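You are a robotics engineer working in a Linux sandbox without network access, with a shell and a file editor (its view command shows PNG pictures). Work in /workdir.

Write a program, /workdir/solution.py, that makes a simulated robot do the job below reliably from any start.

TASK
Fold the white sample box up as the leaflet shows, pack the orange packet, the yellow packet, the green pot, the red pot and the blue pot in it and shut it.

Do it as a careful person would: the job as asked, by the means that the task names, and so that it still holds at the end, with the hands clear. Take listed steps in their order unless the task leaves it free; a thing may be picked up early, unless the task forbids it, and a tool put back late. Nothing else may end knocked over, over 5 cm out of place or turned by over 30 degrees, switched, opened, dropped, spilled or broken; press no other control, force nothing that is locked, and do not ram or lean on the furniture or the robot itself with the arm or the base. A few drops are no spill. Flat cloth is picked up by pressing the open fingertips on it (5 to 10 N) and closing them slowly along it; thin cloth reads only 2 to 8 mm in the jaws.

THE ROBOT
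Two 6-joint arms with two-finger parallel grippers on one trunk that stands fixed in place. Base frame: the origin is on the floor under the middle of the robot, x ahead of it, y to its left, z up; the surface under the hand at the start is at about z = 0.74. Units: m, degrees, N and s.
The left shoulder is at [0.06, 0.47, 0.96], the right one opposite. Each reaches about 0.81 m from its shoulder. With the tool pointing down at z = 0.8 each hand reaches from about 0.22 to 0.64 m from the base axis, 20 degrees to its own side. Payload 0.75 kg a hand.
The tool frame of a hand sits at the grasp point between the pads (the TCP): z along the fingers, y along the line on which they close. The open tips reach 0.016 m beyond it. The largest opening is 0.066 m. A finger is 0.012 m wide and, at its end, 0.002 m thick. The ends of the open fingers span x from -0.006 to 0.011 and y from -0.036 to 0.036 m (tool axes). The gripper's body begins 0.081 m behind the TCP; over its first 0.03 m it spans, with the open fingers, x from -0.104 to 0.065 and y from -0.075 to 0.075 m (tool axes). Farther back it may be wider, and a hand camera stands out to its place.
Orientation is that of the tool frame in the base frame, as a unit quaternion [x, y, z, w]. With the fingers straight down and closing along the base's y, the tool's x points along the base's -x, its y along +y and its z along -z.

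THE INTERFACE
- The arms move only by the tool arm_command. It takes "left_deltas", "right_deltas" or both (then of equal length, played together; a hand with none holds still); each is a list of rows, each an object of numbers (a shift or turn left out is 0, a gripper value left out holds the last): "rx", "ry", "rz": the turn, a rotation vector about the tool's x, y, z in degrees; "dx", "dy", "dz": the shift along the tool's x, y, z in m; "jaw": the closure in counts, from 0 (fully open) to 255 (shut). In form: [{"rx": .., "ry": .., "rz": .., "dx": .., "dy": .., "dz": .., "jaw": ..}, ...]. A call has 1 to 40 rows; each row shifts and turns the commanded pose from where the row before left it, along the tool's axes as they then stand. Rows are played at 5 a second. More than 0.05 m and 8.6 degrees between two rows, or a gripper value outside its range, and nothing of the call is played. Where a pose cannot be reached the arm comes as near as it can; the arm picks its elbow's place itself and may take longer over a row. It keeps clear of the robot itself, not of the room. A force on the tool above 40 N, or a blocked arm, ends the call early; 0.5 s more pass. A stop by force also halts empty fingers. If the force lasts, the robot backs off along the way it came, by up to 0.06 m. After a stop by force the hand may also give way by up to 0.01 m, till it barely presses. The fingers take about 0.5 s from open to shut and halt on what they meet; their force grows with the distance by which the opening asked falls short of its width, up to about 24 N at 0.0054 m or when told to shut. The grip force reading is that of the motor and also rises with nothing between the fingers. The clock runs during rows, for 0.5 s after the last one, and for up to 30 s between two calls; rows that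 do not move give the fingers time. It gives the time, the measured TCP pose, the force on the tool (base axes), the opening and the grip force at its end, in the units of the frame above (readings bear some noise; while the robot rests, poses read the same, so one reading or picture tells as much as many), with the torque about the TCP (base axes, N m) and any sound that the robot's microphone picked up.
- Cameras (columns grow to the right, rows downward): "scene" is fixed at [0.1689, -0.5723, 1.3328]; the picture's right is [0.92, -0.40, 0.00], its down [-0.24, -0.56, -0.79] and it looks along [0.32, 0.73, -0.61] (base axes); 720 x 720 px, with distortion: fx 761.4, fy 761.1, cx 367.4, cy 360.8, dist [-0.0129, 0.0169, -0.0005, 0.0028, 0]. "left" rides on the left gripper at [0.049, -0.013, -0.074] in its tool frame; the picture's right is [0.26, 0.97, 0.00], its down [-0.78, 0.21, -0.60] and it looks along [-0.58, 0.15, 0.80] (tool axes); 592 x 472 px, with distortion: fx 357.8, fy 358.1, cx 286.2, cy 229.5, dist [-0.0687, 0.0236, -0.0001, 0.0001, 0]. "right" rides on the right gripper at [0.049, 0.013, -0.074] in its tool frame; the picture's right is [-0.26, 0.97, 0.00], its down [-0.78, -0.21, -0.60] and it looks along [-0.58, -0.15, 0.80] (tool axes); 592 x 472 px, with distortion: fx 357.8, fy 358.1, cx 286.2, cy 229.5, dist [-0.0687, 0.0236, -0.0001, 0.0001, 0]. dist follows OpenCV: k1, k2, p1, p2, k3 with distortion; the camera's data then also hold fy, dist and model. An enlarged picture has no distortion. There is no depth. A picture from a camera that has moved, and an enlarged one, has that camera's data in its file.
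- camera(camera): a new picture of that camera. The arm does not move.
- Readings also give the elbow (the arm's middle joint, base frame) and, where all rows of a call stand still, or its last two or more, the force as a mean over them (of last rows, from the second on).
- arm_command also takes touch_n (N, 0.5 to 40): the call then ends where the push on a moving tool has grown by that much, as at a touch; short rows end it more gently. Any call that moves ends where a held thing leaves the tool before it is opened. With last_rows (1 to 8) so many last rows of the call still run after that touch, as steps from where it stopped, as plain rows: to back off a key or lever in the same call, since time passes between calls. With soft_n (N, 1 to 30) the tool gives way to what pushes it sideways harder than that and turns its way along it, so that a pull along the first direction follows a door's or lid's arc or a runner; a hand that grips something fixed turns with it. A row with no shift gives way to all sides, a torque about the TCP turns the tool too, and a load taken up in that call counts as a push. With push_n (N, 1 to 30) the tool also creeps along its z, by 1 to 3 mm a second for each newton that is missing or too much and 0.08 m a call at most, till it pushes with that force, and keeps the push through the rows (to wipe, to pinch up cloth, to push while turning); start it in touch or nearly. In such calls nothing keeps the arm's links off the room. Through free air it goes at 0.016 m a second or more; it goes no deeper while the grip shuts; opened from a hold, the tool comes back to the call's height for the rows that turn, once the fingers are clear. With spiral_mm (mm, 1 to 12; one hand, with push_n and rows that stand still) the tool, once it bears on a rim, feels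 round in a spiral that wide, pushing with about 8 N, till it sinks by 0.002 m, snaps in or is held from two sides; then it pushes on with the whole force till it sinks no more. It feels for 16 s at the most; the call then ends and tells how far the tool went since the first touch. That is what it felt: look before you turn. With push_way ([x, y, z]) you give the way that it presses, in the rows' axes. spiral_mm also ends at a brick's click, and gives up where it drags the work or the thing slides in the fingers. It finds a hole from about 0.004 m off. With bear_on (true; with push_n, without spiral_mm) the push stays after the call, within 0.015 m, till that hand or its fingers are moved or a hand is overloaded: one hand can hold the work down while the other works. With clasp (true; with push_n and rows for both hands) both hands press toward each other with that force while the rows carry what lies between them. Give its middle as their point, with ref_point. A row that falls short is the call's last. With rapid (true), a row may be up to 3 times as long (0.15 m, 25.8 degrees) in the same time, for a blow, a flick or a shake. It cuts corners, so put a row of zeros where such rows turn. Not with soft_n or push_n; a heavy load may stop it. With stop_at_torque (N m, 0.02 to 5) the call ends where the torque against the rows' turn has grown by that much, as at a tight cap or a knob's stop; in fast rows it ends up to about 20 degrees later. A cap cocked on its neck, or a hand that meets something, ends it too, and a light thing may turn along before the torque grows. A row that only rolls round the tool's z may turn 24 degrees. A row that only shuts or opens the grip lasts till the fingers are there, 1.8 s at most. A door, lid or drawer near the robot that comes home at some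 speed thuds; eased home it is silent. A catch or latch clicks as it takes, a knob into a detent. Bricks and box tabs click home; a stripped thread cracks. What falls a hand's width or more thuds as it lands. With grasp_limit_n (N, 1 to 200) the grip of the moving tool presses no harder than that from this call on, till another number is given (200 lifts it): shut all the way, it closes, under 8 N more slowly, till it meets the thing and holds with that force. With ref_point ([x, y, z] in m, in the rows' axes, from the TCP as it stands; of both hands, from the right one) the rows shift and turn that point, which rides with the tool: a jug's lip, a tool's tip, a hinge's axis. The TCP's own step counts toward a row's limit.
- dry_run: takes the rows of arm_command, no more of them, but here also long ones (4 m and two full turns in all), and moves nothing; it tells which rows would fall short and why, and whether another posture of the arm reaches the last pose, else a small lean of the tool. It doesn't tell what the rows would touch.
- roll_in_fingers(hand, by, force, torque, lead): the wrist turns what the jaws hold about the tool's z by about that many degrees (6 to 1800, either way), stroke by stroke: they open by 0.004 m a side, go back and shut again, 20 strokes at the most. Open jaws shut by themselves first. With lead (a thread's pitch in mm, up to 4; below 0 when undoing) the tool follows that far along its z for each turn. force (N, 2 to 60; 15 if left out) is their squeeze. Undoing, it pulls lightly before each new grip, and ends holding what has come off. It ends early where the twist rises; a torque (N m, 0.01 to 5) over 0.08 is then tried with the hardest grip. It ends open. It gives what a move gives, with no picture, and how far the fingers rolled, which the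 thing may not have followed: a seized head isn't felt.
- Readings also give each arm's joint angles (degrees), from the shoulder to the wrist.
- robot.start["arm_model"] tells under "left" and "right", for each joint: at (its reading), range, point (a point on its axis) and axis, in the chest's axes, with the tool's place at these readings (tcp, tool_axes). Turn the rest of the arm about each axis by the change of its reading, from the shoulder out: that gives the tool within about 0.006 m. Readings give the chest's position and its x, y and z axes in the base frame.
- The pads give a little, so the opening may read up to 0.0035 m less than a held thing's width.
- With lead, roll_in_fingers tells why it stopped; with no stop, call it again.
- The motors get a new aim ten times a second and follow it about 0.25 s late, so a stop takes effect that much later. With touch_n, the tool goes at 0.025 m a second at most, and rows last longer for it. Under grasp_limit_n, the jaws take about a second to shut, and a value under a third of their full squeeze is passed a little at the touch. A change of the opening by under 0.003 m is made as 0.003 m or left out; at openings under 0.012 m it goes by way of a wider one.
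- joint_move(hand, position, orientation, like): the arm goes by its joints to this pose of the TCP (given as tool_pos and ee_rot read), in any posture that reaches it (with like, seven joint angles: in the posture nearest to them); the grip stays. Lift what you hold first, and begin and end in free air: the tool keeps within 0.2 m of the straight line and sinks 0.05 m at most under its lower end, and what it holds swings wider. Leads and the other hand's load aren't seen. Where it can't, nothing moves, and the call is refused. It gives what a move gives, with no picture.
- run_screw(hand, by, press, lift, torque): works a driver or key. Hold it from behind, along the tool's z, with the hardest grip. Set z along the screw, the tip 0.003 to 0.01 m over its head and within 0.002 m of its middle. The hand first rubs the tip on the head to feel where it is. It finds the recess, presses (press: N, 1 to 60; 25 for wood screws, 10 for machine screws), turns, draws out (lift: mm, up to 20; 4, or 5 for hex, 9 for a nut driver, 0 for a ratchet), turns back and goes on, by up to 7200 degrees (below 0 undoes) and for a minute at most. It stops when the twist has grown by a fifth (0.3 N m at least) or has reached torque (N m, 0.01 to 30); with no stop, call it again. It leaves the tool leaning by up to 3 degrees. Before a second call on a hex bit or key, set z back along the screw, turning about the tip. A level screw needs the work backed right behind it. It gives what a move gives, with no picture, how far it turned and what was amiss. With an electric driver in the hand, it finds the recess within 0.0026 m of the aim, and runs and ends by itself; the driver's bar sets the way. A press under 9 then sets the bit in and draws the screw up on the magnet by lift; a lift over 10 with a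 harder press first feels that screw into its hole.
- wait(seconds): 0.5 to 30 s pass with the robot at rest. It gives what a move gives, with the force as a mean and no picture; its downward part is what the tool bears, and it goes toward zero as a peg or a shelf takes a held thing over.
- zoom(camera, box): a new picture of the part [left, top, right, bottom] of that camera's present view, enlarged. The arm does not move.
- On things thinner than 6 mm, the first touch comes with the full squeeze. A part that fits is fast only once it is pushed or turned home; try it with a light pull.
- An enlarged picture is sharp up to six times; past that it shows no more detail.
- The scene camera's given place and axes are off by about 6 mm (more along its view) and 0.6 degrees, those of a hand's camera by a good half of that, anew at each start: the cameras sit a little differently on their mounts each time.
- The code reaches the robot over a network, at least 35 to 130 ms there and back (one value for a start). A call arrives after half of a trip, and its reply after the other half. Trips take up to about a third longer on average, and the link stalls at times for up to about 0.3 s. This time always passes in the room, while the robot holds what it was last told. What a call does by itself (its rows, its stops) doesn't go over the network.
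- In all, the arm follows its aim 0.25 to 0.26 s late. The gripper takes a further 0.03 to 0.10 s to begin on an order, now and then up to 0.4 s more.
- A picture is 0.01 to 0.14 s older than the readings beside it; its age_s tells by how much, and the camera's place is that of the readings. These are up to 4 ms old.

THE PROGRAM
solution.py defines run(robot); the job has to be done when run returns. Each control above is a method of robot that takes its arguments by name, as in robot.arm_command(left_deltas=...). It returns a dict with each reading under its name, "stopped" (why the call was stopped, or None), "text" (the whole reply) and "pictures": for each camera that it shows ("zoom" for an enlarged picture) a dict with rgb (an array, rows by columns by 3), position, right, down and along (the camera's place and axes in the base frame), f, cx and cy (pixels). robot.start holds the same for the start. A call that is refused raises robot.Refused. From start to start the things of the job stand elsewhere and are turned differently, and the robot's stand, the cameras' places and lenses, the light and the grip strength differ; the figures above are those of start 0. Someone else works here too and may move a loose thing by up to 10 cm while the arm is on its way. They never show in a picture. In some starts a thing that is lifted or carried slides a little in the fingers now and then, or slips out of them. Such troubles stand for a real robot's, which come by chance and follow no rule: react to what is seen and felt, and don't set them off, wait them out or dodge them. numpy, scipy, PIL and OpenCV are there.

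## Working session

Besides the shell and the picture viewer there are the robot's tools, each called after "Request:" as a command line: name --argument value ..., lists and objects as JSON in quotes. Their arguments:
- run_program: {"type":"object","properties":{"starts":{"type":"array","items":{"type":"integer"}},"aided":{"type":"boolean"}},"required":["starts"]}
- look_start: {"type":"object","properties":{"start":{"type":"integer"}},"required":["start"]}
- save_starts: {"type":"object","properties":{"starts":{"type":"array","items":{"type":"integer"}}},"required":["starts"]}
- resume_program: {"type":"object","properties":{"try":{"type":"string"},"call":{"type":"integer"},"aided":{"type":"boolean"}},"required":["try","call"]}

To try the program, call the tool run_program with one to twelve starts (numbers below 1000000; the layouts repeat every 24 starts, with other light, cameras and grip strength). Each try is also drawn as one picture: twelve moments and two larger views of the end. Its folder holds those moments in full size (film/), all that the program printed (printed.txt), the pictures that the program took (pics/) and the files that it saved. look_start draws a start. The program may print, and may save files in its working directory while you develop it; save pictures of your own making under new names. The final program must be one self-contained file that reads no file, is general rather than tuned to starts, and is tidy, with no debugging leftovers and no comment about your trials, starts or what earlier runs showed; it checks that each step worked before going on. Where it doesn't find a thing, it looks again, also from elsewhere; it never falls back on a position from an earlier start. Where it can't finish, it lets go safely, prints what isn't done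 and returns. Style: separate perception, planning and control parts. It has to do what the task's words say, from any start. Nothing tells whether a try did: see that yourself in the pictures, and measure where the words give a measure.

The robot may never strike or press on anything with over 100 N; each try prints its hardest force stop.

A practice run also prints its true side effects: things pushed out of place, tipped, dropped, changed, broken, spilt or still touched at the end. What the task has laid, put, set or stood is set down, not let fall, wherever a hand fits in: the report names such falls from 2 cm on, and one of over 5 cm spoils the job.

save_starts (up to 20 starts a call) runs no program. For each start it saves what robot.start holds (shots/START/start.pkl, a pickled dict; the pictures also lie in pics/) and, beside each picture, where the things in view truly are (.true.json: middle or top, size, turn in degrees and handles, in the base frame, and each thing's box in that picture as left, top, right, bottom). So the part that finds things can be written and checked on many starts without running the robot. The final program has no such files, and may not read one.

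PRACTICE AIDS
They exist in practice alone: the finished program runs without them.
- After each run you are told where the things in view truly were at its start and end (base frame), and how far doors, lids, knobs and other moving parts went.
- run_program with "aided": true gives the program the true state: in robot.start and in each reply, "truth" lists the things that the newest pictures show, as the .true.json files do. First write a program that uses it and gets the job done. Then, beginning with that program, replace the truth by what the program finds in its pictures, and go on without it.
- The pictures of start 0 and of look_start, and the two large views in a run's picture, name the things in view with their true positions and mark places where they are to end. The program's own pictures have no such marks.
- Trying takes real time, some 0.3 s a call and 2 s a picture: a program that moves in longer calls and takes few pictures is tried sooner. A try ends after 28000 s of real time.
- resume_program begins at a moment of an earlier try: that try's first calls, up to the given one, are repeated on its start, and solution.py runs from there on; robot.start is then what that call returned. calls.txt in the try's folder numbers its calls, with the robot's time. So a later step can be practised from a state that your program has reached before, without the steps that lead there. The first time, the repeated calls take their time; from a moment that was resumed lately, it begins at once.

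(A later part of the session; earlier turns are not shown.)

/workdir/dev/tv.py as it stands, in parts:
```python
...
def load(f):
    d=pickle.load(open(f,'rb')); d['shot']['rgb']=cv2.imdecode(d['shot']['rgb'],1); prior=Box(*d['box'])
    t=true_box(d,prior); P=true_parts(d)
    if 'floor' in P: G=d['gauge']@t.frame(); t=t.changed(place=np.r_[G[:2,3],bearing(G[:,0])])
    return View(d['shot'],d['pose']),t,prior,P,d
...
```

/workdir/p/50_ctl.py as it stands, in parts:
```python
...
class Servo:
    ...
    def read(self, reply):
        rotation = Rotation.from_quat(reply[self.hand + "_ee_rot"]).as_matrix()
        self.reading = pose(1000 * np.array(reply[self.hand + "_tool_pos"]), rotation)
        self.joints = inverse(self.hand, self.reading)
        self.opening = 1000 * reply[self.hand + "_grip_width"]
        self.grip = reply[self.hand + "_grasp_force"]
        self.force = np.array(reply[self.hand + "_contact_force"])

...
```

```bash
cd /workdir; cat p/70_job.py p/90_dev.py
```

```text
# =====================================================================================
# The job
# =====================================================================================

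class Job:
    """The steps of the leaflet. Each looks first, does what is still lacking, and looks again."""

    def __init__(self, robot):
        self.body = Body(robot)
        self.box, self.place = None, None
        self.unsure = {}  # creases that were worked on since the last look, each with the span it may lie in
        self.items = {}

    def steps(self):
        return [("find the blank", self.survey), ("fold up the far side", self.fold_far_side),
                ("make room", self.make_room), ("fold up the near side", self.fold_near_side),
                ("fold in the back ears", self.fold_back_ears), ("fold in the front ears", self.fold_front_ears),
                ("fold and lock the front wall", self.lock_front), ("fold up the wings and the flap", self.fold_lid_edges),
                ("pack the packets and the pots", self.pack), ("shut the lid", self.shut)]

    # ---------------------------------------------------------------------------- looking

    def park(self, *hands):
        for hand in hands:
            if np.linalg.norm(self.body[hand].goal - PARK[hand]) > 1:
                self.body[hand].travel(PARK[hand])

    def survey(self):
        """Finds the flat blank, and calibrates both arms on it."""
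        sightings, box = [], Box((360, 60, 0))
        self.park("right", "left")
        for hand in HANDS:
            arm, side = self.body[hand], OWN_SIDE[hand]
            for x, y, height in ((370, 250, 340), (330, 120, 340), (420, 330, 300)):
                view = arm.view_from(viewpoint(hand, (x, y * side, TABLE + height), (370, (y - 220) * side, TABLE)))
                found = best_place([view], best_place([view], Box((360, 60, 0)), 240, 90, 12), 24, 8, 4)
                if Sighting(hand, arm.joints, arm.mount, view, found).fit.shows_box():
                    break
            else:
                raise Setback("the blank is not to be seen")
            box = box if sightings else found
            for goal in survey_poses(hand, box):
                view = arm.view_from(goal)
                sighting = Sighting(hand, arm.joints, arm.mount, view, best_place([view], box, 48, 8, 6))
                print('   sighting', hand, sighting.fit.good.sum(), '%.2f' % sighting.fit.share(sighting.fit.on_table))  #dev
                if sighting.fit.shows_box() and sighting.fit.share(sighting.fit.on_table) > 0.75:
                    sightings.append(sighting)
            self.park(hand)
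        errors, place, misfit = calibrate(sightings, box.place)
        print('misfit %.2f' % misfit, place, *errors.values(), sep='\n   ')  #dev
        if misfit > 2.5 or any(sum(s.hand == hand for s in sightings) < 5 for hand in HANDS):
            raise Setback("the views of the blank disagree")
        for hand in HANDS:
            self.body[hand].errors = errors[hand]
        self.box = Box(place)
        self.place = work_place(self.box)
        gauge(self)  #dev

    def look(self, hand, eye, target):
        """Brings the estimate of the box up to date, with further views from elsewhere if need be."""
        views = []
        for swing, height in ((0, 250), (45, 260), (-45, 300)):
            aim = apply(self.box.frame(), [target + turn(Z, swing) @ np.subtract(eye, target) * [1, 1, 0] + height * Z, target])
            views.append(self.body[hand].view_from(viewpoint(hand, *aim)))
            fit = track(views, self.box, self.unsure)
            if not fit.shows_box():
                views = views[-1:]
                fit = track(views, self.box, self.unsure, 130, 30, 8)
            seen(self, hand, views, fit)  #dev
            if fit.shows_box():
                self.box = self.box.changed(place=fit.box.place)
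                if all(fit.shows(name) for name in self.unsure):
                    self.box, self.unsure = fit.box, {}
                    return
        raise Setback("the box is not clearly seen")

    def note_items(self, view):
        found = {name: find_item(view, name, self.box) for name in HUES}
        found = {name: item for name, item in found.items() if item and np.linalg.norm(item.point - view.pose[:3, 3]) < 450}
        self.items |= found
        seen_items(self, found, view)  #dev
        return found

    def search(self, names):
        """Looks over the table till all these items are found."""
        missing = set(names) - set(self.items)
        for x, y in ((540, 230), (540, 80), (540, -70), (540, -220), (400, 200), (400, 50), (400, -100), (400, -250),
                     (640, 150), (640, -150), (500, 350), (280, 150), (280, -150)):
            if missing:
                hand = "left" if y > 0 else "right"
                self.park(OTHER[hand])
                eye = np.array([x, y, TABLE + 270]) + 130 * unit((SHOULDER[hand] - [x, y, 0]) * [1, 1, 0])
                missing -= set(self.note_items(self.body[hand].view_from(viewpoint(hand, eye, (x, y, TABLE)))))
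        if missing:
            raise Setback("not to be seen: " + ", ".join(missing))

    def others(self, name):
        return [item for item in self.items.values() if item.name != name]

    # ---------------------------------------------------------------------------- folding

    def fold_up(self, name, want, hands):
        """Works on a crease till its panel stays up at about the wanted angle."""
        overfold = want / 0.65 + 18
        for _ in range(10):
            hand = plan_fold(self.box, name, hands, self.items.values()).hand
            self.park(OTHER[hand])
            self.look(hand, *crease_watch(hand, name))
            angle = self.box.angles[name]
            if angle > want - 4:
                return
            fold = Fold(self.body[hand], plan_fold(self.box, name, [hand], self.items.values()), PANELS[name].depth, max(angle, 0))
            print(name, hand, 'along %d lean %d' % (fold.straddle.along, fold.straddle.lean))  #dev
            self.unsure[name] = (max(angle - 25, -2.5), 115)
            if angle < 7:
                fold.prise()
            elif angle < 32:
                fold.roll_up()
            else:
                overfold += (want - angle) / 0.65 * (angle > 60)
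                fold.press_over(min(overfold, 172))
        raise Setback(f"the {name} does not stay up")

    def fold_far_side(self):
        self.search(HUES)
        self.fold_up("far side", 82, HANDS)

    def make_room(self):
        """Moves items off the work place, and slides the box there."""
        for _ in range(12):
            item = max(self.items.values(), key=lambda item: item.point[0] if overlap(item, self.place) > 0 else 0)
            if overlap(item, self.place) <= 0:
                return self.bring_to_place(6, 2.5)
            spot = spot_aside(item, self.place, self.others(item.name))
            self.carry(plan_shifting(item, self.box, self.others(item.name), lambda hand: spot), 10)
        raise Setback("the work place does not get clear")

    def bring_to_place(self, tolerance=12, askew=6):
        for _ in range(4):
            if np.linalg.norm(self.box.place[:2] - self.place[:2]) < tolerance and abs(self.box.place[2] - self.place[2]) < askew:
                return
            hand = plan_haul(self.box, self.place)[0].hand
            self.park(OTHER[hand])
            self.look(hand, *crease_watch(hand, "far side"))
            start, end = plan_haul(self.box, self.place)
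            print('haul', start.hand, start.along, start.lean, self.box.place, self.place)  #dev
            self.park(OTHER[start.hand])
            self.unsure["far side"] = (55, 110)
            haul(self.body[start.hand], start, end, self.box.angles["far side"])
            self.box = self.box.changed(place=self.place)
            self.look(start.hand, *crease_watch(start.hand, "far side"))
        raise Setback("the box does not come to the work place")

    def fold_near_side(self):
        self.bring_to_place()
        self.fold_up("near side", 82, ["left"])
        if self.box.angles["far side"] < 76:
            self.fold_up("far side", 82, HANDS)

    def fold_ears(self, hand, end, want, top, pin):
        """One hand swings both ears of an end in, while the other holds the box down."""
        arm, holder = self.body[hand], self.body[OTHER[hand]]
        watch = (0, 190 * OWN_SIDE[hand], 0), (0, 90 * OWN_SIDE[hand], 20)
        self.bring_to_place(16, 8)
        self.park(holder.hand)
        self.look(hand, *watch)
        for stroke in range(7):
            names = [name for name in (f"far {end} ear", f"near {end} ear") if self.box.angles[name] < want]
            if not names:
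                break
            if not holder.push.any():
                holder.pin(self.box.frame() @ pin, OPEN)
                say(holder, 'pin', self.box.frame())  #dev
            angle = self.box.angles[names[0]]
            self.unsure[names[0]] = (max(angle - 25, 0), 120)
            swing_ear(arm, self.box, names[0], top + (want + 3 - angle) / 0.68 * (angle > want - 20))
            self.look(hand, *watch)
        else:
            raise Setback(f"the {end} ears do not stay in")
        if holder.push.any():
            holder.lift_off()

    def fold_back_ears(self):
        v = 110 if self.box.angles["front wall"] < 10 else 25
        self.fold_ears("right", "back", 86, 163, tool_at([0, v, CARD], pointing_down(90, 20, -90)))

    def fold_front_ears(self):
        self.fold_ears("left", "front", 58, 122, tool_at([0, -135, CARD], pointing_down(-90, 20, 90)))

    def lock_front(self):
        """Raises the front wall, rolls the inner wall down and presses its tabs home."""
        arm, holder = self.body["left"], self.body["right"]
        watch = (-90, 70, 0), (0, 100, 20)
        if self.box.angles["front wall"] < 10:
            self.bring_to_place(16, 8)
        self.park("right")
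        for _ in range(12):
            self.look("left", *watch)
            angles = [self.box.angles[name] for name in FRONT]
            if angles[0] > 84 and sum(angles) > 255:
                break
            edge = on_inner_wall(angles, PANELS["inner wall"].depth)
            if angles[0] < 20 and edge[1] < 15:
                fold = Fold(arm, Straddle("left", self.box.crease("wall top")), PANELS["wall top"].depth, 8 * (edge[1] > 3.5))
                self.unsure |= {"wall top": (0, 50)}
                fold.roll_up() if fold.angle else fold.prise()
                continue
            if not holder.push.any():
                holder.pin(self.box.frame() @ tool_at([0, -45, CARD], pointing_down(0, 40, 90)), 0)
                say(holder, 'pin', self.box.frame())  #dev
            if angles[0] < 25:
                self.unsure |= {"front wall": (0, 60), "wall top": (10, 70)}
                crease_front(arm, self.box)
                continue
            self.unsure |= {"front wall": (30, 97.5), "wall top": (30, 97.5), "inner wall": (0, 90)}
            clicks = self.body.clicks
            roll_in(arm, self.box)
            if self.body.clicks < clicks + 2:
                press_tabs_home(arm, self.box)
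            if self.body.clicks > clicks:
                self.box = self.box.changed({name: 90 for name in CREASES if name in FRONT or "side" in name or "front ear" in name})
                self.unsure = {"front wall": (50, 95)}
        else:
            raise Setback("the front wall does not lock")
        if holder.push.any():
            holder.lift_off()

    def fold_lid_edges(self):
        for name, want in (("near wing", 92), ("far wing", 92), ("flap", 84)):
            self.bring_to_place()
            self.fold_up(name, want, ["right"])
        self.unsure |= dict.fromkeys(("far back ear", "near back ear"), (60, 115))
        self.fold_back_ears()

    # ---------------------------------------------------------------------------- packing

    def carry(self, carry, height):
        """Takes an item, after a last look at it from close by, and sets it down where planned."""
        if carry is None:
            raise Setback("an item is out of reach")
        arm, item = self.body[carry.hand], carry.item
        print('carry', item.name, carry.hand, 'offset %d lean %d cost %.0f' % (carry.offset, carry.lean, carry.cost), item.point, '->', apply(inv(self.box.frame()), carry.goal.point), '%.0f' % wrap(carry.goal.yaw + carry.offset))  #dev
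        self.park(OTHER[carry.hand])
        hover = within_reach(carry.hand, raised(carry.pose_at(item), 65) @ pose([0, 0, -25]))
        del self.items[item.name]
        found = self.note_items(arm.view_from(hover)).get(item.name)
        if found is None:
            return self.search([item.name])
        turned = 0 if item.round else (found.yaw - item.yaw + 90) % 180 - 90
        if np.linalg.norm(found.point - item.point) > 10 or abs(turned) > 10:
            return
        carry.item = Item(item.name, found.point, item.yaw + turned)
        del self.items[item.name]
        take(arm, carry)
        deliver(arm, carry, height)
        self.items[item.name] = carry.goal

    def look_inside(self):
        """Sees where the items in the box lie; those that are not seen there count as not found."""
        missing = {name for name, item in self.items.items() if packed(self.box, item, -15)}
        for eye in ((0, 70, 0), (-70, 20, 0), (50, 60, 0)):
            self.park("right")
            self.look("left", eye, (0, 0, 0))
            missing -= set(self.note_items(self.body["left"].view()))
            if not missing:
                return
        self.items = {name: item for name, item in self.items.items() if name not in missing}

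    def pack(self):
        self.items = {}
        for _ in range(16):
            self.search(HUES)
            self.look_inside()
            loose = [item for item in self.items.values() if not packed(self.box, item, -2)]
            if loose:
                item = min(loose, key=lambda item: item.point[1])
                others = self.others(item.name)
                self.carry(plan_packing(item, self.box, others)
                           or plan_shifting(item, self.box, others, lambda hand: staging_point(self.box, hand)), 66)
            elif len(self.items) == len(HUES):
                return
        raise Setback("the items do not all get into the box")

    # --------------------------------------------------------------------------- shutting

    def shut(self):
        left, right = self.body["left"], self.body["right"]
        watch = (-110, -140, 0), (0, -150, 20)
        for _ in range(6):
            self.park("left")
            self.look("right", *(watch if self.box.angles["back wall"] < 45 else ((-110, -60, 0), (0, -30, 40))))
            back, lid = (self.box.angles[name] for name in BACK)
            if back > 84 and back + lid > 175:
                return self.park("right")
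            left.pin(from_front(self.box, 77, 51, 42, 8), 40, 18)
            say(left, 'pin', self.box.frame())  #dev
            if back < 12:
                self.unsure |= {"back wall": (0, 45), "flap": (50, 105)}
                crease_back(right, self.box)
                left.lift_off()
                continue
            self.unsure |= {"back wall": (20, 95), "lid": (0, 95)}
            bring_lid_over(right, self.box)
            tuck_flap(self.body, self.box)
            self.box = self.box.changed({"back wall": 90, "lid": 90, "flap": 88})
        raise Setback("the lid does not stay shut")

    # ------------------------------------------------------------------------- recovering

    def let_go(self):
        """Opens the fingers a little and lifts both hands clear."""
        for arm in self.body.arms.values():
            for _ in range(3):
                try:
                    height = max(0, TABLE + 150 - arm.goal[2, 3])
                    arm.leave(To(width=min(arm.opening + 12, OPEN), push=0, rows=3), within_reach(arm.hand, raised(arm.goal, height)),
                              speed=80, grip=FULL_GRIP)
                    break
                except Setback:
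                    continue

    def attempt(self, step, tries=5):
        """Takes a step up again after a setback. Returns what kept it from being done, if anything."""
        for _ in range(tries):
            try:
                return step()
            except Setback as setback:
                trouble = str(setback)
                print('SETBACK', self.body.calls, trouble[:200])  #dev
                self.let_go()
        return trouble


def run(robot):
    job = Job(robot)
    steps = job.steps()
    steps = dev_begin(job, steps)  #dev
    for number, (name, step) in enumerate(steps):
        trouble = job.attempt(step)
        if trouble:
            print(f"Stopped, because {trouble}. Not done: " + "; ".join(name for name, _ in steps[number:]))
            return
        dev_step(job, step)  #dev
    print("The box is folded, packed and shut.")

import pickle, json, os, sys, time, glob
np.set_printoptions(suppress=True,linewidth=200,precision=2)
TN={'left side':'far side','right side':'near side','left front ear':'far front ear','right front ear':'near front ear','left back ear':'far back ear','right back ear':'near back ear','lid flap':'flap','left lid wing':'far wing','right lid wing':'near wing'}
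SHORT={'far side':'SF','near side':'SN','far front ear':'EFF','near front ear':'ENF','far back ear':'EFB','near back ear':'ENB','front wall':'FW','wall top':'WT','inner wall':'IW','back wall':'BW','lid':'LID','flap':'FL','far wing':'WF','near wing':'WN'}
DEV=dict(n=0,gauge=np.eye(4),resume=None,stop=None,t0=time.time())
def debug_reply(b,name):
    extra=[l for l in b.reply['text'].split('\n') if not l.startswith(('t:','left_','right_','chest')) and 'joints allow' not in l]
    if extra and name=='arm_command': print('   TEXT',b.calls,[e[:200] for e in extra])
def true_parts(reply):
    return {TN.get(t['name'][17:],t['name'][17:]) or 'floor':t for t in reply.get('truth') or [] if t['name'].startswith('white sample box') and 'inside' not in t['name']}
def true_box(reply,prior):
    P=true_parts(reply); box=prior.changed({k:t['now'] for k,t in P.items() if 'now' in t})
    if 'floor' not in P: return box
    f=P['floor']; p0=np.array([f['centre'][0]*1000,f['centre'][1]*1000,wrap(f['yaw']-180)])
    PV={'lid':(0,-129.5),'flap':(0,-282.5),'front wall':(0,81.5),'back wall':(0,-81.5),'wall top':(0,129.6),'inner wall':(0,136.4),'far side':(101.5,0),'near side':(-101.5,0)}
    def res(p):
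        b=box.changed(place=p); out=[p-p0]
        for k,uv in PV.items():
            if k in P: out.append(apply(b.frame(k),[*uv,1.5])[:2]-np.array(P[k]['pivot'][:2])*1000)
        return np.concatenate(out)
    return box.changed(place=least_squares(res,p0).x)
def angles_text(reply):
    P=true_parts(reply); f=P.get('floor')
    return ' '.join('%s=%.0f'%(SHORT[k],t['now']) for k,t in P.items() if 'now' in t and abs(t['now'])>1.5)+(' @%.0f,%.0f,%.0f,%.0f'%(f['centre'][0]*1000,f['centre'][1]*1000,f['centre'][2]*1000-740,wrap(f['yaw']-180))+(' tilt%d'%f['tilt'] if f['tilt'] else '') if f else '')
def say(a,tag,F,side=0):
    R=F[:3,:3].T
    print('  . %-8s'%tag,a.hand[0],'tip',apply(inv(F)@a.pose,fingertip(side,a.opening)).round(1),'miss',(R@a.miss()).round(0),'F',(R@a.force).round(0),'w%.1f g%.0f'%(a.opening,a.grip),angles_text(a.body.reply))
def keep(view,tag,**k):
    DEV['n']+=1; name='%03d_%s'%(DEV['n'],tag); cv2.imwrite('s'+name+'.jpg',view.shot['rgb'][:,:,::-1])
    shot={k:v for k,v in view.shot.items()}; shot['rgb']=cv2.imencode('.png',shot['rgb'])[1]
    pickle.dump(dict(shot=shot,pose=view.pose,gauge=DEV['gauge'],**k),open('v'+name+'.pkl','wb')); return name
def glance(a,tag,box):
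    keep(a.view(),'g'+tag,truth=a.body.reply.get('truth'),box=(box.place,box.angles))
    for h in HANDS: say(a.body[h],tag,box.frame())
def gauge(job):
    if 'floor' in true_parts(job.body.robot.start):
        t=true_box(job.body.robot.start,job.box); DEV['gauge']=job.box.frame()@inv(t.frame()); print('gauge',job.box.place-t.place)
def seen(job,hand,views,fit):
    r=job.body.reply; P=true_parts(r); t=true_box(r,fit.box); G=DEV['gauge']@t.frame(); tp=np.r_[G[:2,3],bearing(G[:,0])]
    name=keep(views[-1],'look',truth=r.get('truth'),box=(job.box.place,job.box.angles),unsure=dict(job.unsure),nviews=len(views))
    print('LOOK',name[:3],hand[0],'c%d'%job.body.calls,fit.good.sum(),'%.2f'%fit.share(fit.on_table),'' if fit.shows_box() else 'LOST',fit.box.place.round(0),'err',(fit.box.place-tp).round(1) if 'floor' in P else '',
          ' '.join('%s%s=%.0f(%s)'%('*?'[not fit.shows(k)] if k in job.unsure else '',SHORT[k],fit.box.angles[k],'%.0f'%t.angles[k] if k in P else '-') for k in CREASES if k in job.unsure or abs(fit.box.angles[k]-t.angles[k])>4))
def seen_items(job,found,view):
    T={t['name']:t for t in job.body.reply.get('truth') or []}; out=[]
    name=keep(view,'items',truth=job.body.reply.get('truth'),box=(job.box.place,job.box.angles))
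    for n,it in found.items():
        out.append('%s %s'%(n[0],it.point[:2].round(0))+(' err %s%s'%((it.point-apply(DEV['gauge'],1000*np.array(T[n]['centre'])))[:2].round(1),'' if it.round else ' %.0f'%(wrap(2*(it.yaw-T[n]['yaw']))/2)) if n in T else ''))
    print('  items',name[:3],' | '.join(out))
def dev_begin(job,steps):
    if DEV['resume']:
        run,name=DEV['resume']; st=pickle.load(open(glob.glob('/workdir/runs/%s*/%s.pkl'%(run,name))[0],'rb'))
        for h in HANDS: job.body[h].__dict__.update(st['arms'][h])
        job.body.calls=st['calls']; job.body.clicks=st['clicks']; job.box=Box(*st['box']); job.place=st['place']; job.unsure=st['unsure']; DEV['gauge']=st['gauge']
        job.items={n:Item(n,*k) for n,k in st['items'].items()}
        steps=steps[[s.__name__ for _,s in steps].index(name)+1:]
    if DEV['stop']: steps=steps[:[s.__name__ for _,s in steps].index(DEV['stop'])+1]
    return steps
def dev_step(job,step):
    b=job.body
    pickle.dump(dict(arms={h:{k:v for k,v in b[h].__dict__.items() if k!='body'} for h in HANDS},calls=b.calls,clicks=b.clicks,box=(job.box.place,job.box.angles),place=job.place,unsure=job.unsure,gauge=DEV['gauge'],items={n:(i.point,i.yaw) for n,i in job.items.items()}),open(step.__name__+'.pkl','wb'))
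    print('== DONE',step.__name__,'call',b.calls,'t %.0f real %.0f'%(b.reply.get('t',0),time.time()-DEV['t0']))
```

```bash
cd /workdir; cat dev/tv.py; grep -h "LOOK\|SETB\|DONE" runs/070_start21/out.txt | cut -c1-150; echo; grep -h "LOOK\|SETB\|DONE" runs/070_start11/out.txt | cut -c1-150
```

```text
import sys,glob,pickle,time
for f in sorted(glob.glob('/workdir/p/[1-9]*.py')): exec(open(f).read())
def load(f):
    d=pickle.load(open(f,'rb')); d['shot']['rgb']=cv2.imdecode(d['shot']['rgb'],1); prior=Box(*d['box'])
    t=true_box(d,prior); P=true_parts(d)
    if 'floor' in P: G=d['gauge']@t.frame(); t=t.changed(place=np.r_[G[:2,3],bearing(G[:,0])])
    return View(d['shot'],d['pose']),t,prior,P,d
def draw(view,box,k=1.3,where=None):
    im=cv2.resize(view.shot['rgb'][:,:,::-1],None,fx=k,fy=k); e=Edges(box,view.pose[:3,3]); px,ways=e.shown(view,box,where); f,vis,off=nearest_edges(view,px,ways,2.5)
    for p,g,o,t in zip(px,f,vis,e.on_table):
        if o: cv2.circle(im,np.int32(p*k+k/2),1,(0,200,0) if g else (0,0,255) if t else (255,0,0),-1)
    return im
def files(pats): return sorted(sum((glob.glob('/workdir/runs/%s*/v%s*.pkl'%tuple((p+':').split(':')[:2])) for p in pats.split(',')),[]))
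def sheet(ims,n=3):
    ims=ims+[ims[0]*0]*(-len(ims)%min(n,len(ims))); cv2.imwrite('/workdir/a.jpg',np.vstack([np.hstack(ims[i:i+n]) for i in range(0,len(ims),n)]))
if __name__=='__main__':
    if sys.argv[1]=='show':
        fs=files(sys.argv[2]); k=float(sys.argv[3]) if len(sys.argv)>3 else 0.9
        sheet([draw(*load(f)[:2],k) for f in fs],int(1600/592/k))
    else:
        bad=n=un=0
        for f in files(sys.argv[1]):
            if 'look' not in f: continue
            view,tb,prior,P,d=load(f)
            if d['nviews']>1: continue
            un_=d['unsure']; t=time.time(); F=track([view],prior,un_); err=F.box.place-tb.place
            wrong=[k for k in un_ if k in P and abs(F.box.angles[k]-tb.angles[k])>4]; sure=F.shows_box() and all(F.shows(k) for k in un_); n+=1; un+=not sure
            isbad=bool(wrong) or ('floor' in P and np.abs(err).max()>2.5); bad+=isbad and sure
            if isbad or not sure or len(sys.argv)>2: print(f[14:-9],'BAD' if isbad and sure else '','' if F.shows_box() else 'LOST','%.1fs'%(time.time()-t),F.good.sum(),'%.2f'%F.share(F.on_table),err.round(1),' '.join('%s%s=%.0f(%.0f)s%.1f'%('*?'[not F.shows(k)],SHORT[k],F.box.angles[k],tb.angles[k],F.spread[k]) for k in un_))
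        print(n,'views',un,'unsure',bad,'bad')
== DONE survey call 36 t 58 real 43
LOOK 006 r c51 141 0.94  [309. -67. -36.] err [-0.2  0.3 -0.1] 
LOOK 007 r c67 143 0.96  [309. -67. -35.] err [ 0.5 -0.4  0.1] *SF=11(14)
LOOK 008 r c85 139 0.95  [308. -66. -36.] err [0.2 0.3 0.1] *SF=16(41)
LOOK 009 r c100 84 0.58  [296. -57. -36.] err [-10.9   8.2   0. ] ?SF=17(70)
LOOK 010 r c102 282 0.91  [307. -65. -36.] err [-0.3  0.2 -0.1] *SF=69(70)
LOOK 011 r c120 122 0.88  [291. -55. -35.] err [-0.8  1.1 -0.3] *SF=76(78)
LOOK 012 r c132 122 0.84  [287. -53. -34.] err [-0.6  0.5 -0.2] *SF=82(84)
== DONE fold_far_side call 132 t 0 real 191
LOOK 016 r c178 124 0.85  [287. -53. -34.] err [-0.3  0.3 -0.1] 
LOOK 017 r c190 144 0.93  [377.   1.  -0.] err [-0.1 -0.1  0.2] *SF=81(82)
== DONE make_room call 190 t 0 real 244
LOOK 018 l c193 199 0.99  [377.   1.  -0.] err [-0.5  0.4  0.1] 
LOOK 019 l c213 204 0.99  [379.   1.  -0.] err [-0.5  0.1 -0.1] *SN=0(0)
LOOK 020 l c233 207 0.98  [382.   1.  -0.] err [-0.4  0.7  0. ] *SN=0(0)
LOOK 021 l c251 208 0.99  [386.   0.  -1.] err [-0.1  0.8 -0.1] *SN=1(0)
LOOK 022 l c267 210 1.00  [390.  -1.  -1.] err [-0.3  0.5 -0.1] *SN=0(0)
LOOK 023 l c285 206 0.99  [394.  -1.  -0.] err [-0.4  0.6 -0.1] *SN=6(5)
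LOOK 024 l c301 203 0.98  [398.  -0.   0.] err [-0.4  0.4 -0. ] *SN=16(16)
LOOK 025 l c321 204 1.00  [399.  -0.   0.] err [-0.2  0.2 -0. ] *SN=42(43)
LOOK 026 l c334 127 0.62  [420.  -8.  -4.] err [10.4 -2.7 -2.4] ?SN=46(70)
LOOK 027 l c336 364 0.96  [409.  -5.  -2.] err [-0.4  0.1 -0.1] *SN=69(70)
LOOK 028 l c348 198 0.98  [413.  -7.  -2.] err [ 0.5  0.3 -0.2] *SN=80(82)
== DONE fold_near_side call 348 t 0 real 453

== DONE survey call 36 t 58 real 43
LOOK 003 l c42 129 0.83  [404. 184. -33.] err [-0.6 -0.8  0.1] 
LOOK 004 l c61 131 0.86  [402. 186. -33.] err [-0.  -0.3  0. ] *SF=11(14)
SETBACK 72 a pose was out of reach
LOOK 005 l c79 138 0.94  [384. 194. -31.] err [-0.4 -0.6 -0. ] *SF=15(26)
SETBACK 93 a pose was out of reach
LOOK 006 l c100 151 0.95  [362. 202. -29.] err [-1.3 -1.   0.1] *SF=9(38)
SETBACK 114 a pose was out of reach
LOOK 007 l c121 142 0.96  [336. 217. -27.] err [-1.4 -1.2  0.1] *SF=47(48)
LOOK 008 l c133 62 0.50 LOST [323. 219. -24.] err [-14.6   0.2   2.6] ?SF=55(77)
LOOK 009 l c135 170 0.59  [329. 217. -25.] err [-8.5 -1.6  1.5] *SF=66(77)
LOOK 010 l c149 74 0.63  [326. 218. -25.] err [-10.   -1.9   1.5] *SF=72(84) EFF=0(-5) EFB=0(-5)
LOOK 011 l c160 82 0.73  [327. 219. -25.] err [-7.4 -2.1  0.8] *SF=79(86) EFF=0(-9) EFB=0(-10)
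== DONE fold_far_side call 160 t 0 real 208
LOOK 012 l c162 83 0.73  [328. 220. -26.] err [-6.2 -1.9  0.6] SF=80(86) EFF=0(-9) EFB=0(-10)
LOOK 013 l c171 160 0.99  [380.  93.  -1.] err [ 0.5 -0.2 -0.1] *SF=80(80) EFF=0(-9) EFB=0(-10)
== DONE make_room call 171 t 0 real 221
LOOK 014 l c173 168 0.98  [380.  93.  -1.] err [ 0.2 -0.3 -0.1] EFF=0(-9) EFB=0(-10)
LOOK 015 l c189 163 0.96  [386.  90.  -0.] err [-0.  -0.6  0. ] EFF=0(-9) EFB=0(-10) *SN=1(1)
LOOK 016 l c204 176 0.99  [391.  88.  -0.] err [ 0.3 -0.1 -0.1] EFF=0(-9) EFB=0(-10) *SN=15(16)
LOOK 017 l c218 225 0.95  [394.  87.  -0.] err [ 0.9 -0.4 -0.1] EFF=0(-9) EFB=0(-10) *SN=109(43)
== DONE fold_near_side call 218 t 0 real 287
```

```bash
cd /workdir; sed -n '/LOOK 018/,/LOOK 025/p' runs/070_start21/out.txt | cut -c1-140; sed -n '/LOOK 014/,/LOOK 016/p' runs/070_start11/out.txt | cut -c1-140;  sed -n '/LOOK 006/,/LOOK 007/p' runs/070_start21/out.txt | cut -c1-140
```

```text
LOOK 018 l c193 199 0.99  [377.   1.  -0.] err [-0.5  0.4  0.1] 
near side left along 0 lean 16
  . B        l tip [-10.7  -1.4   3.4] miss [-1.  2.  1.] F [ 0. 10. 30.] w65.4 g0 SF=82 @380,-1,1,-1
   level 0.74 floor 3.45 table 3.52
  . pinch    l tip [-9.7 -3.   3.8] miss [ 4.  4. -2.] F [ 1.  3. 30.] w52.6 g0 SF=82 @379,0,1,-1
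  . roll14   l tip [-10.2  -2.9   4.2] miss [ 6.  3. -0.] F [ 4. -2. 22.] w42.0 g0 SF=82 @379,1,1,-1
  . roll24   l tip [-10.6  -2.4   4.3] miss [ 2.  2. -1.] F [ 8. -6. 29.] w39.9 g0 SF=82 @379,1,1,-1
LOOK 019 l c213 204 0.99  [379.   1.  -0.] err [-0.5  0.1 -0.1] *SN=0(0)
near side left along 0 lean 16
  . B        l tip [-12.7  -0.1   3.4] miss [1. 1. 1.] F [ 0.  9. 28.] w65.4 g0 SF=82 @383,-2,1,-1
   level -0.92 floor 3.38 table 1.49
  . pinch    l tip [-11.9  -1.8   3.8] miss [ 5.  3. -1.] F [ 3.  3. 27.] w53.0 g0 SF=82 @382,0,1,-1
  . roll14   l tip [-12.4  -1.6   4. ] miss [7. 2. 0.] F [ 3.  1. 22.] w43.1 g0 SF=82 @382,0,1,-1
  . roll24   l tip [-12.9  -1.4   4.3] miss [ 3.  2. -0.] F [ 6. -2. 29.] w40.9 g0 SF=82 @382,0,1,-1
LOOK 020 l c233 207 0.98  [382.   1.  -0.] err [-0.4  0.7  0. ] *SN=0(0)
near side left along 0 lean 16
  . B        l tip [-12.3  -1.    3.3] miss [1. 2. 2.] F [ 2.  5. 33.] w65.2 g0 SF=82 @385,-2,1,-1
   level -1.45 floor 3.28 table 0.57
  . pinch    l tip [-11.9  -2.2   3.7] miss [ 5.  3. -1.] F [ 1.  3. 27.] w53.0 g0 SF=82 @385,-1,1,-1
  . roll14   l tip [-12.   -2.2   4. ] miss [6. 3. 1.] F [ 3. -1. 24.] w43.7 g0 SF=82 @385,-1,1,-1
  . roll24   l tip [-12.6  -2.    4.6] miss [ 3.  2. -0.] F [ 7. -5. 30.] w41.4 g0 SF=82 @385,-1,1,-1
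LOOK 021 l c251 208 0.99  [386.   0.  -1.] err [-0.1  0.8 -0.1] *SN=1(0)
near side left along 0 lean 16
  . B        l tip [-11.7  -2.1   3.4] miss [1. 3. 1.] F [ 2.  4. 32.] w64.8 g0 SF=82 @389,-3,1,-1
   level -1.81 floor 3.42 table 0.60
  . pinch    l tip [-12.7  -6.3   3.4] miss [3. 7. 0.] F [ 5. -4. 35.] w58.1 g10 SF=82 @389,0,1,-1
  . roll14   l tip [-12.9  -5.8   4.2] miss [6. 6. 1.] F [ 5. -6. 21.] w49.0 g0 SF=82 @389,0,1,-1
  . roll24   l tip [-13.6  -5.6   4.5] miss [ 3.  5. -0.] F [ 8. -8. 27.] w46.5 g0 SF=82 @390,0,1,-1
LOOK 022 l c267 210 1.00  [390.  -1.  -1.] err [-0.3  0.5 -0.1] *SN=0(0)
near side left along 0 lean 20
  . B        l tip [-10.8  -0.8   3.7] miss [-1.  2.  1.] F [ 3.  5. 29.] w65.4 g0 SF=82 @393,-4,1,-1
   level -1.39 floor 3.75 table 1.16
  . pinch    l tip [-11.2  -7.3   3.7] miss [2. 8. 1.] F [ 6. -4. 33.] w56.4 g7 SF=82 @394,-1,1,-1
  . roll14   l tip [-12.   -6.8   4.3] miss [0. 7. 1.] F [  7. -10.  24.] w55.5 g10 SN=18 SF=82 @395,-1,1,-1
  . roll24   l tip [-12.8  -6.    4.6] miss [4. 6. 2.] F [ 4. -5. 21.] w47.9 g0 SN=5 SF=82 @395,-1,1,-1
LOOK 023 l c285 206 0.99  [394.  -1.  -0.] err [-0.4  0.6 -0.1] *SN=6(5)
near side left along 0 lean 20
  . B        l tip [-13.    1.1   3.7] miss [1. 0. 2.] F [ 0.  9. 29.] w65.7 g0 SN=5 SF=82 @397,-4,1,-1
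   level -1.07 floor 3.69 table 1.14
  . pinch    l tip [-12.8  -6.5   3.8] miss [2. 7. 1.] F [ 6. -5. 36.] w58.1 g10 SN=5 SF=82 @398,0,1,-1
  . roll14   l tip [-13.8  -5.8   4.4] miss [2. 6. 1.] F [  8. -10.  24.] w57.0 g11 SN=23 SF=82 @398,0,1,-1
  . roll24   l tip [-14.5  -5.2   4.5] miss [2. 5. 1.] F [  8. -10.  27.] w55.7 g8 SN=36 SF=82 @399,0,1,-1
LOOK 024 l c301 203 0.98  [398.  -0.   0.] err [-0.4  0.4 -0. ] *SN=16(16)
near side left along 0 lean 20
  . pinch    l tip [-13.9  -2.3   3.9] miss [0. 4. 1.] F [-1.  5. 31.] w58.5 g9 SN=16 SF=82 @401,-2,1,-1
  . roll46   l tip [-15.8  -2.2   5.2] miss [1. 3. 1.] F [ 4. -2. 24.] w47.9 g2 SN=78 SF=82 @401,-2,1,-1
LOOK 025 l c321 204 1.00  [399.  -0.   0.] err [-0.2  0.2 -0. ] *SN=42(43)
LOOK 014 l c173 168 0.98  [380.  93.  -1.] err [ 0.2 -0.3 -0.1] EFF=0(-9) EFB=0(-10)
near side left along 0 lean 0
  . B        l tip [-11.   -0.2   5. ] miss [-0.  0. -2.] F [ 6. -2. 27.] w65.0 g0 SF=80 @385,94,1,0
   level -3.06 floor 5.00 table 1.04
  . pinch    l tip [-11.5   0.2   5.1] miss [ 1. -0. -3.] F [ 8. -5. 32.] w58.8 g9 SF=80 @385,94,1,0
  . roll14   l tip [-14.9   2.2   5.4] miss [ 8. -2. -2.] F [ 7. -5. 15.] w49.8 g0 SF=80 @390,91,1,0
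  . roll24   l tip [-15.    2.2   5.5] miss [ 4. -2. -3.] F [ 7. -3. 27.] w48.8 g0 SF=80 @390,91,1,0
LOOK 015 l c189 163 0.96  [386.  90.  -0.] err [-0.  -0.6  0. ] EFF=0(-9) EFB=0(-10) *SN=1(1)
near side left along 0 lean 0
  . B        l tip [-10.7  -0.3   5. ] miss [-0.  0. -2.] F [ 5. -1. 29.] w64.8 g0 SF=80 @391,91,1,0
   level -5.95 floor 5.01 table -2.07
  . pinch    l tip [-11.   -0.2   4.8] miss [ 0.  0. -2.] F [ 5.  1. 30.] w58.4 g9 SF=80 @392,91,1,0
  . roll14   l tip [-14.5   1.3   5.3] miss [ 4. -1. -2.] F [ 7. -5. 14.] w56.0 g10 SN=25 SF=80 @396,89,1,0
  . roll24   l tip [-14.4   1.3   5.6] miss [ 3. -1. -2.] F [ 4. -0. 26.] w54.8 g6 SN=36 SF=80 @396,89,1,0
LOOK 016 l c204 176 0.99  [391.  88.  -0.] err [ 0.3 -0.1 -0.1] EFF=0(-9) EFB=0(-10) *SN=15(16)
LOOK 006 r c51 141 0.94  [309. -67. -36.] err [-0.2  0.3 -0.1] 
far side right along 0 lean 0
  . B        r tip [-11.7  -0.7   4. ] miss [ 1.  1. -1.] F [ 7.  4. 31.] w64.4 g0  @311,-69,1,-36
   level -1.94 floor 4.00 table 0.93
  . pinch    r tip [-13.3  -1.6   4.2] miss [ 1.  2. -1.] F [ 5. -2. 32.] w60.6 g13  @311,-68,1,-36
  . roll14   r tip [-13.6  -1.7   4.3] miss [ 2.  2. -1.] F [ 3. -1. 23.] w59.5 g12 SF=21 @311,-68,1,-36
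  . roll24   r tip [-13.8  -1.4   4.6] miss [ 3.  1. -1.] F [ 3. -1. 22.] w58.1 g8 SF=33 @311,-68,1,-36
LOOK 007 r c67 143 0.96  [309. -67. -35.] err [ 0.5 -0.4  0.1] *SF=11(14)
```

```bash
cd /workdir; ls runs/070_start11 | head -60 | tr '\n' ' '; ls runs/070_start11/film | tr '\n' ' '; python3 - <<'E'
import cv2,glob,numpy as np
fs=[glob.glob('runs/070_start11/s014*')[0],glob.glob('runs/070_start21/s018*')[0]]
ims=[cv2.imread(f) for f in fs]
f=sorted(glob.glob('runs/070_start21/film/*'))[-2]; im=cv2.imread(f); print(im.shape); ims.append(cv2.resize(im,(int(472*im.shape[1]/im.shape[0]),472)))
cv2.imwrite('a.jpg',np.hstack(ims))
E
```

```text
calls.txt film film.png fold_far_side.pkl fold_near_side.pkl make_room.pkl out.txt pics printed.txt s001_items.jpg s002_items.jpg s003_look.jpg s004_look.jpg s005_look.jpg s006_look.jpg s007_look.jpg s008_look.jpg s009_look.jpg s010_look.jpg s011_look.jpg s012_look.jpg s013_look.jpg s014_look.jpg s015_look.jpg s016_look.jpg s017_look.jpg solution.py survey.pkl v001_items.pkl v002_items.pkl v003_look.pkl v004_look.pkl v005_look.pkl v006_look.pkl v007_look.pkl v008_look.pkl v009_look.pkl v010_look.pkl v011_look.pkl v012_look.pkl v013_look.pkl v014_look.pkl v015_look.pkl v016_look.pkl v017_look.pkl 00_0s.png 01_20s.png 02_43s.png 03_61s.png 04_93s.png 05_112s.png 06_152s.png 07_180s.png 08_227s.png 09_268s.png 10_332s.png 11_385s.png (400, 640, 3)
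```

View /workdir/a.jpg

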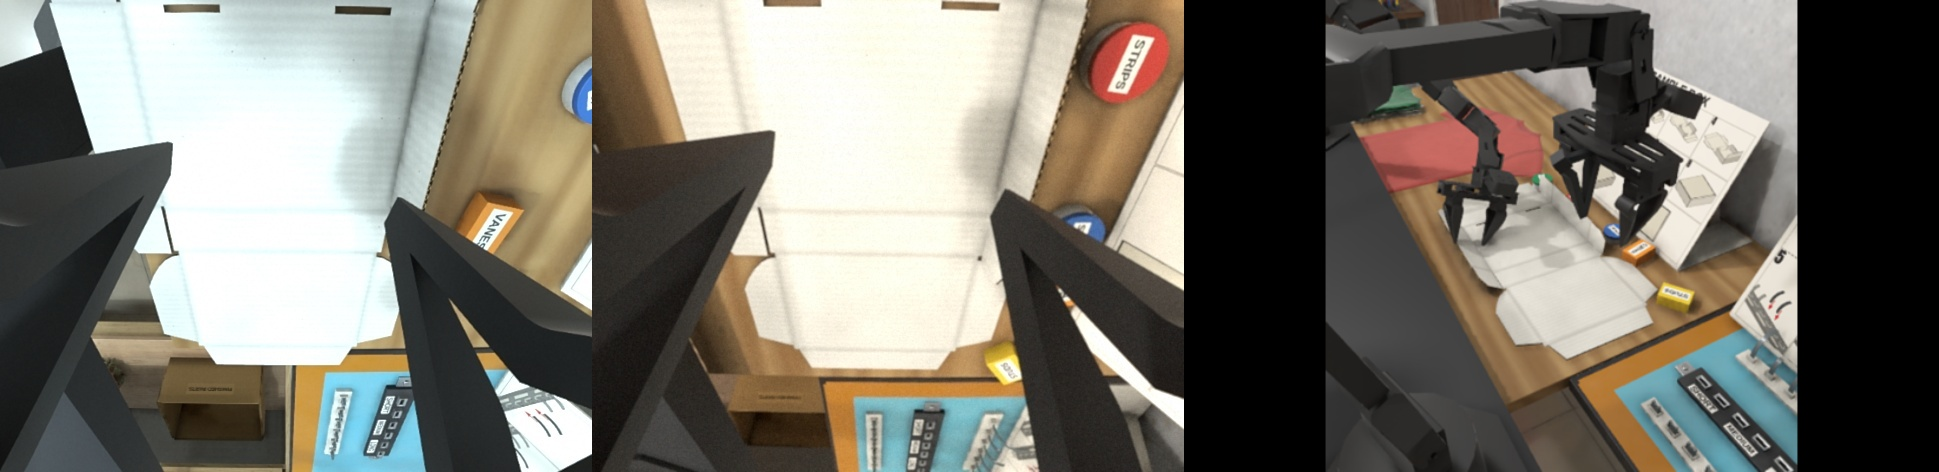

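```bash
cd /workdir; sed -n '/LOOK 025/,/LOOK 028/p' runs/070_start21/out.txt | cut -c1-140; sed -n '/LOOK 007/,/LOOK 012/p' runs/070_start21/out.txt | cut -c1-140;  sed -n '/LOOK 007/,/LOOK 011/p' runs/070_start11/out.txt | cut -c1-140; python3 - <<'E'
import pickle
L=None
import glob
for f in sorted(glob.glob('/workdir/p/[1-8]*.py')): exec(open(f).read())
L=pickle.load(open('/workdir/dev/layouts.pkl','rb'))
print([(k,*np.round(v[0]).astype(int).tolist()) for k,v in L.items()])
E
```

```text
LOOK 025 l c321 204 1.00  [399.  -0.   0.] err [-0.2  0.2 -0. ] *SN=42(43)
near side left along 0 lean 20
   TEXT 329 ['stopped in row 7 (left hand): the held thing left the tool; the commanded pose is now the measured one']
   REANCHOR True False
  . to144 w13.2 l tip [-18.5  -0.    5.5] miss [-5. -0. -1.] F [ 2. -4. 20.] w11.2 g0 SN=126 SF=82 @406,-4,1,-1
LOOK 026 l c334 127 0.62  [420.  -8.  -4.] err [10.4 -2.7 -2.4] ?SN=46(70)
LOOK 027 l c336 364 0.96  [409.  -5.  -2.] err [-0.4  0.1 -0.1] *SN=69(70)
near side left along 0 lean 24
  . to163 w6.6 l tip [-22.4  -0.5   5.9] miss [-4.  0. -3.] F [ 6. -6. 28.] w11.8 g6 SN=139 ENF=-9 ENB=-8 SF=82 @412,-8,1,-2
LOOK 028 l c348 198 0.98  [413.  -7.  -2.] err [ 0.5  0.3 -0.2] *SN=80(82)
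LOOK 007 r c67 143 0.96  [309. -67. -35.] err [ 0.5 -0.4  0.1] *SF=11(14)
far side right along 0 lean 0
  . pinch    r tip [-14.7  -1.6   4.1] miss [ 1.  1. -1.] F [ 4.  1. 29.] w59.3 g8 SF=14 @311,-68,1,-36
  . roll46   r tip [-15.1  -1.1   5.3] miss [ 3.  1. -1.] F [ 1. -1. 22.] w49.0 g4 SF=75 @311,-67,1,-36
LOOK 008 r c85 139 0.95  [308. -66. -36.] err [0.2 0.3 0.1] *SF=16(41)
far side right along 0 lean 0
  . pinch    r tip [-14.3  -0.6   4. ] miss [ 4.  1. -1.] F [ 2. -0. 31.] w51.7 g0 SF=41 @310,-68,1,-36
  . roll46   r tip [-15.6  -0.1   5.1] miss [5. 0. 2.] F [ 2.  2. 22.] w17.9 g0 SF=122 @310,-67,1,-36
LOOK 009 r c100 84 0.58  [296. -57. -36.] err [-10.9   8.2   0. ] ?SF=17(70)
LOOK 010 r c102 282 0.91  [307. -65. -36.] err [-0.3  0.2 -0.1] *SF=69(70)
far side right along 0 lean 0
   TEXT 115 ['stopped in row 11 (right hand): the held thing left the tool; the commanded pose is now the measured one']
   REANCHOR True False
  . to164 w6.3 r tip [-11.9  -0.5   5.5] miss [-12.   0.  -3.] F [ 6.  4. 19.] w6.8 g2 SF=135 @309,-67,1,-36
LOOK 011 r c120 122 0.88  [291. -55. -35.] err [-0.8  1.1 -0.3] *SF=76(78)
far side right along 0 lean 0
  . to172 w2.9 r tip [-14.6  -0.5   6.3] miss [-10.   0.  -5.] F [ 4. -3. 28.] w7.4 g10 SF=141 EFF=-10 EFB=-10 @294,-57,1,-35
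LOOK 012 r c132 122 0.84  [287. -53. -34.] err [-0.6  0.5 -0.2] *SF=82(84)
LOOK 007 l c121 142 0.96  [336. 217. -27.] err [-1.4 -1.2  0.1] *SF=47(48)
far side left along 0 lean 0
  . to144 w13.2 l tip [-20.9  -1.4   5.8] miss [-3.  1. -3.] F [ 2.  0. 23.] w14.4 g5 SF=137 EFB=-5 EFF=-5 @343,219,1,-27
LOOK 008 l c133 62 0.50 LOST [323. 219. -24.] err [-14.6   0.2   2.6] ?SF=55(77)
LOOK 009 l c135 170 0.59  [329. 217. -25.] err [-8.5 -1.6  1.5] *SF=66(77)
far side left along 0 lean 0
  . to168 w4.5 l tip [-16.2  -1.6  11.4] miss [-8.  2. -9.] F [ 9. -1. 24.] w7.4 g11 SF=146 EFB=-20 EFF=-20 @342,220,1,-27
LOOK 010 l c149 74 0.63  [326. 218. -25.] err [-10.   -1.9   1.5] *SF=72(84) EFF=0(-5) EFB=0(-5)
far side left along 0 lean 0
  . to172 w2.9 l tip [-14.8  -1.9  12.6] miss [ -9.   2. -10.] F [ 9. -1. 24.] w5.6 g15 SF=147 EFB=-25 EFF=-24 @340,221,1,-27
LOOK 011 l c160 82 0.73  [327. 219. -25.] err [-7.4 -2.1  0.8] *SF=79(86) EFF=0(-9) EFB=0(-10)
[(0, 345, 124, -12), (1, 351, 4, 10), (2, 305, -82, -20), (3, 381, 176, -13), (4, 407, 135, -18), (5, 321, 10, -25), (6, 389, 11, 3), (7, 349, 161, -2), (8, 357, 143, 3), (9, 338, 98, 8), (10, 394, 107, -20), (11, 409, 186, -33), (12, 334, 107, -26), (13, 350, 94, -2), (14, 301, 5, -5), (15, 404, 111, 4), (16, 344, -18, 0), (17, 392, 61, -13), (18, 351, 49, -33), (19, 379, 109, -30), (20, 380, 140, -24), (21, 311, -69, -36), (22, 313, 7, -27), (23, 338, 108, 4)]
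```

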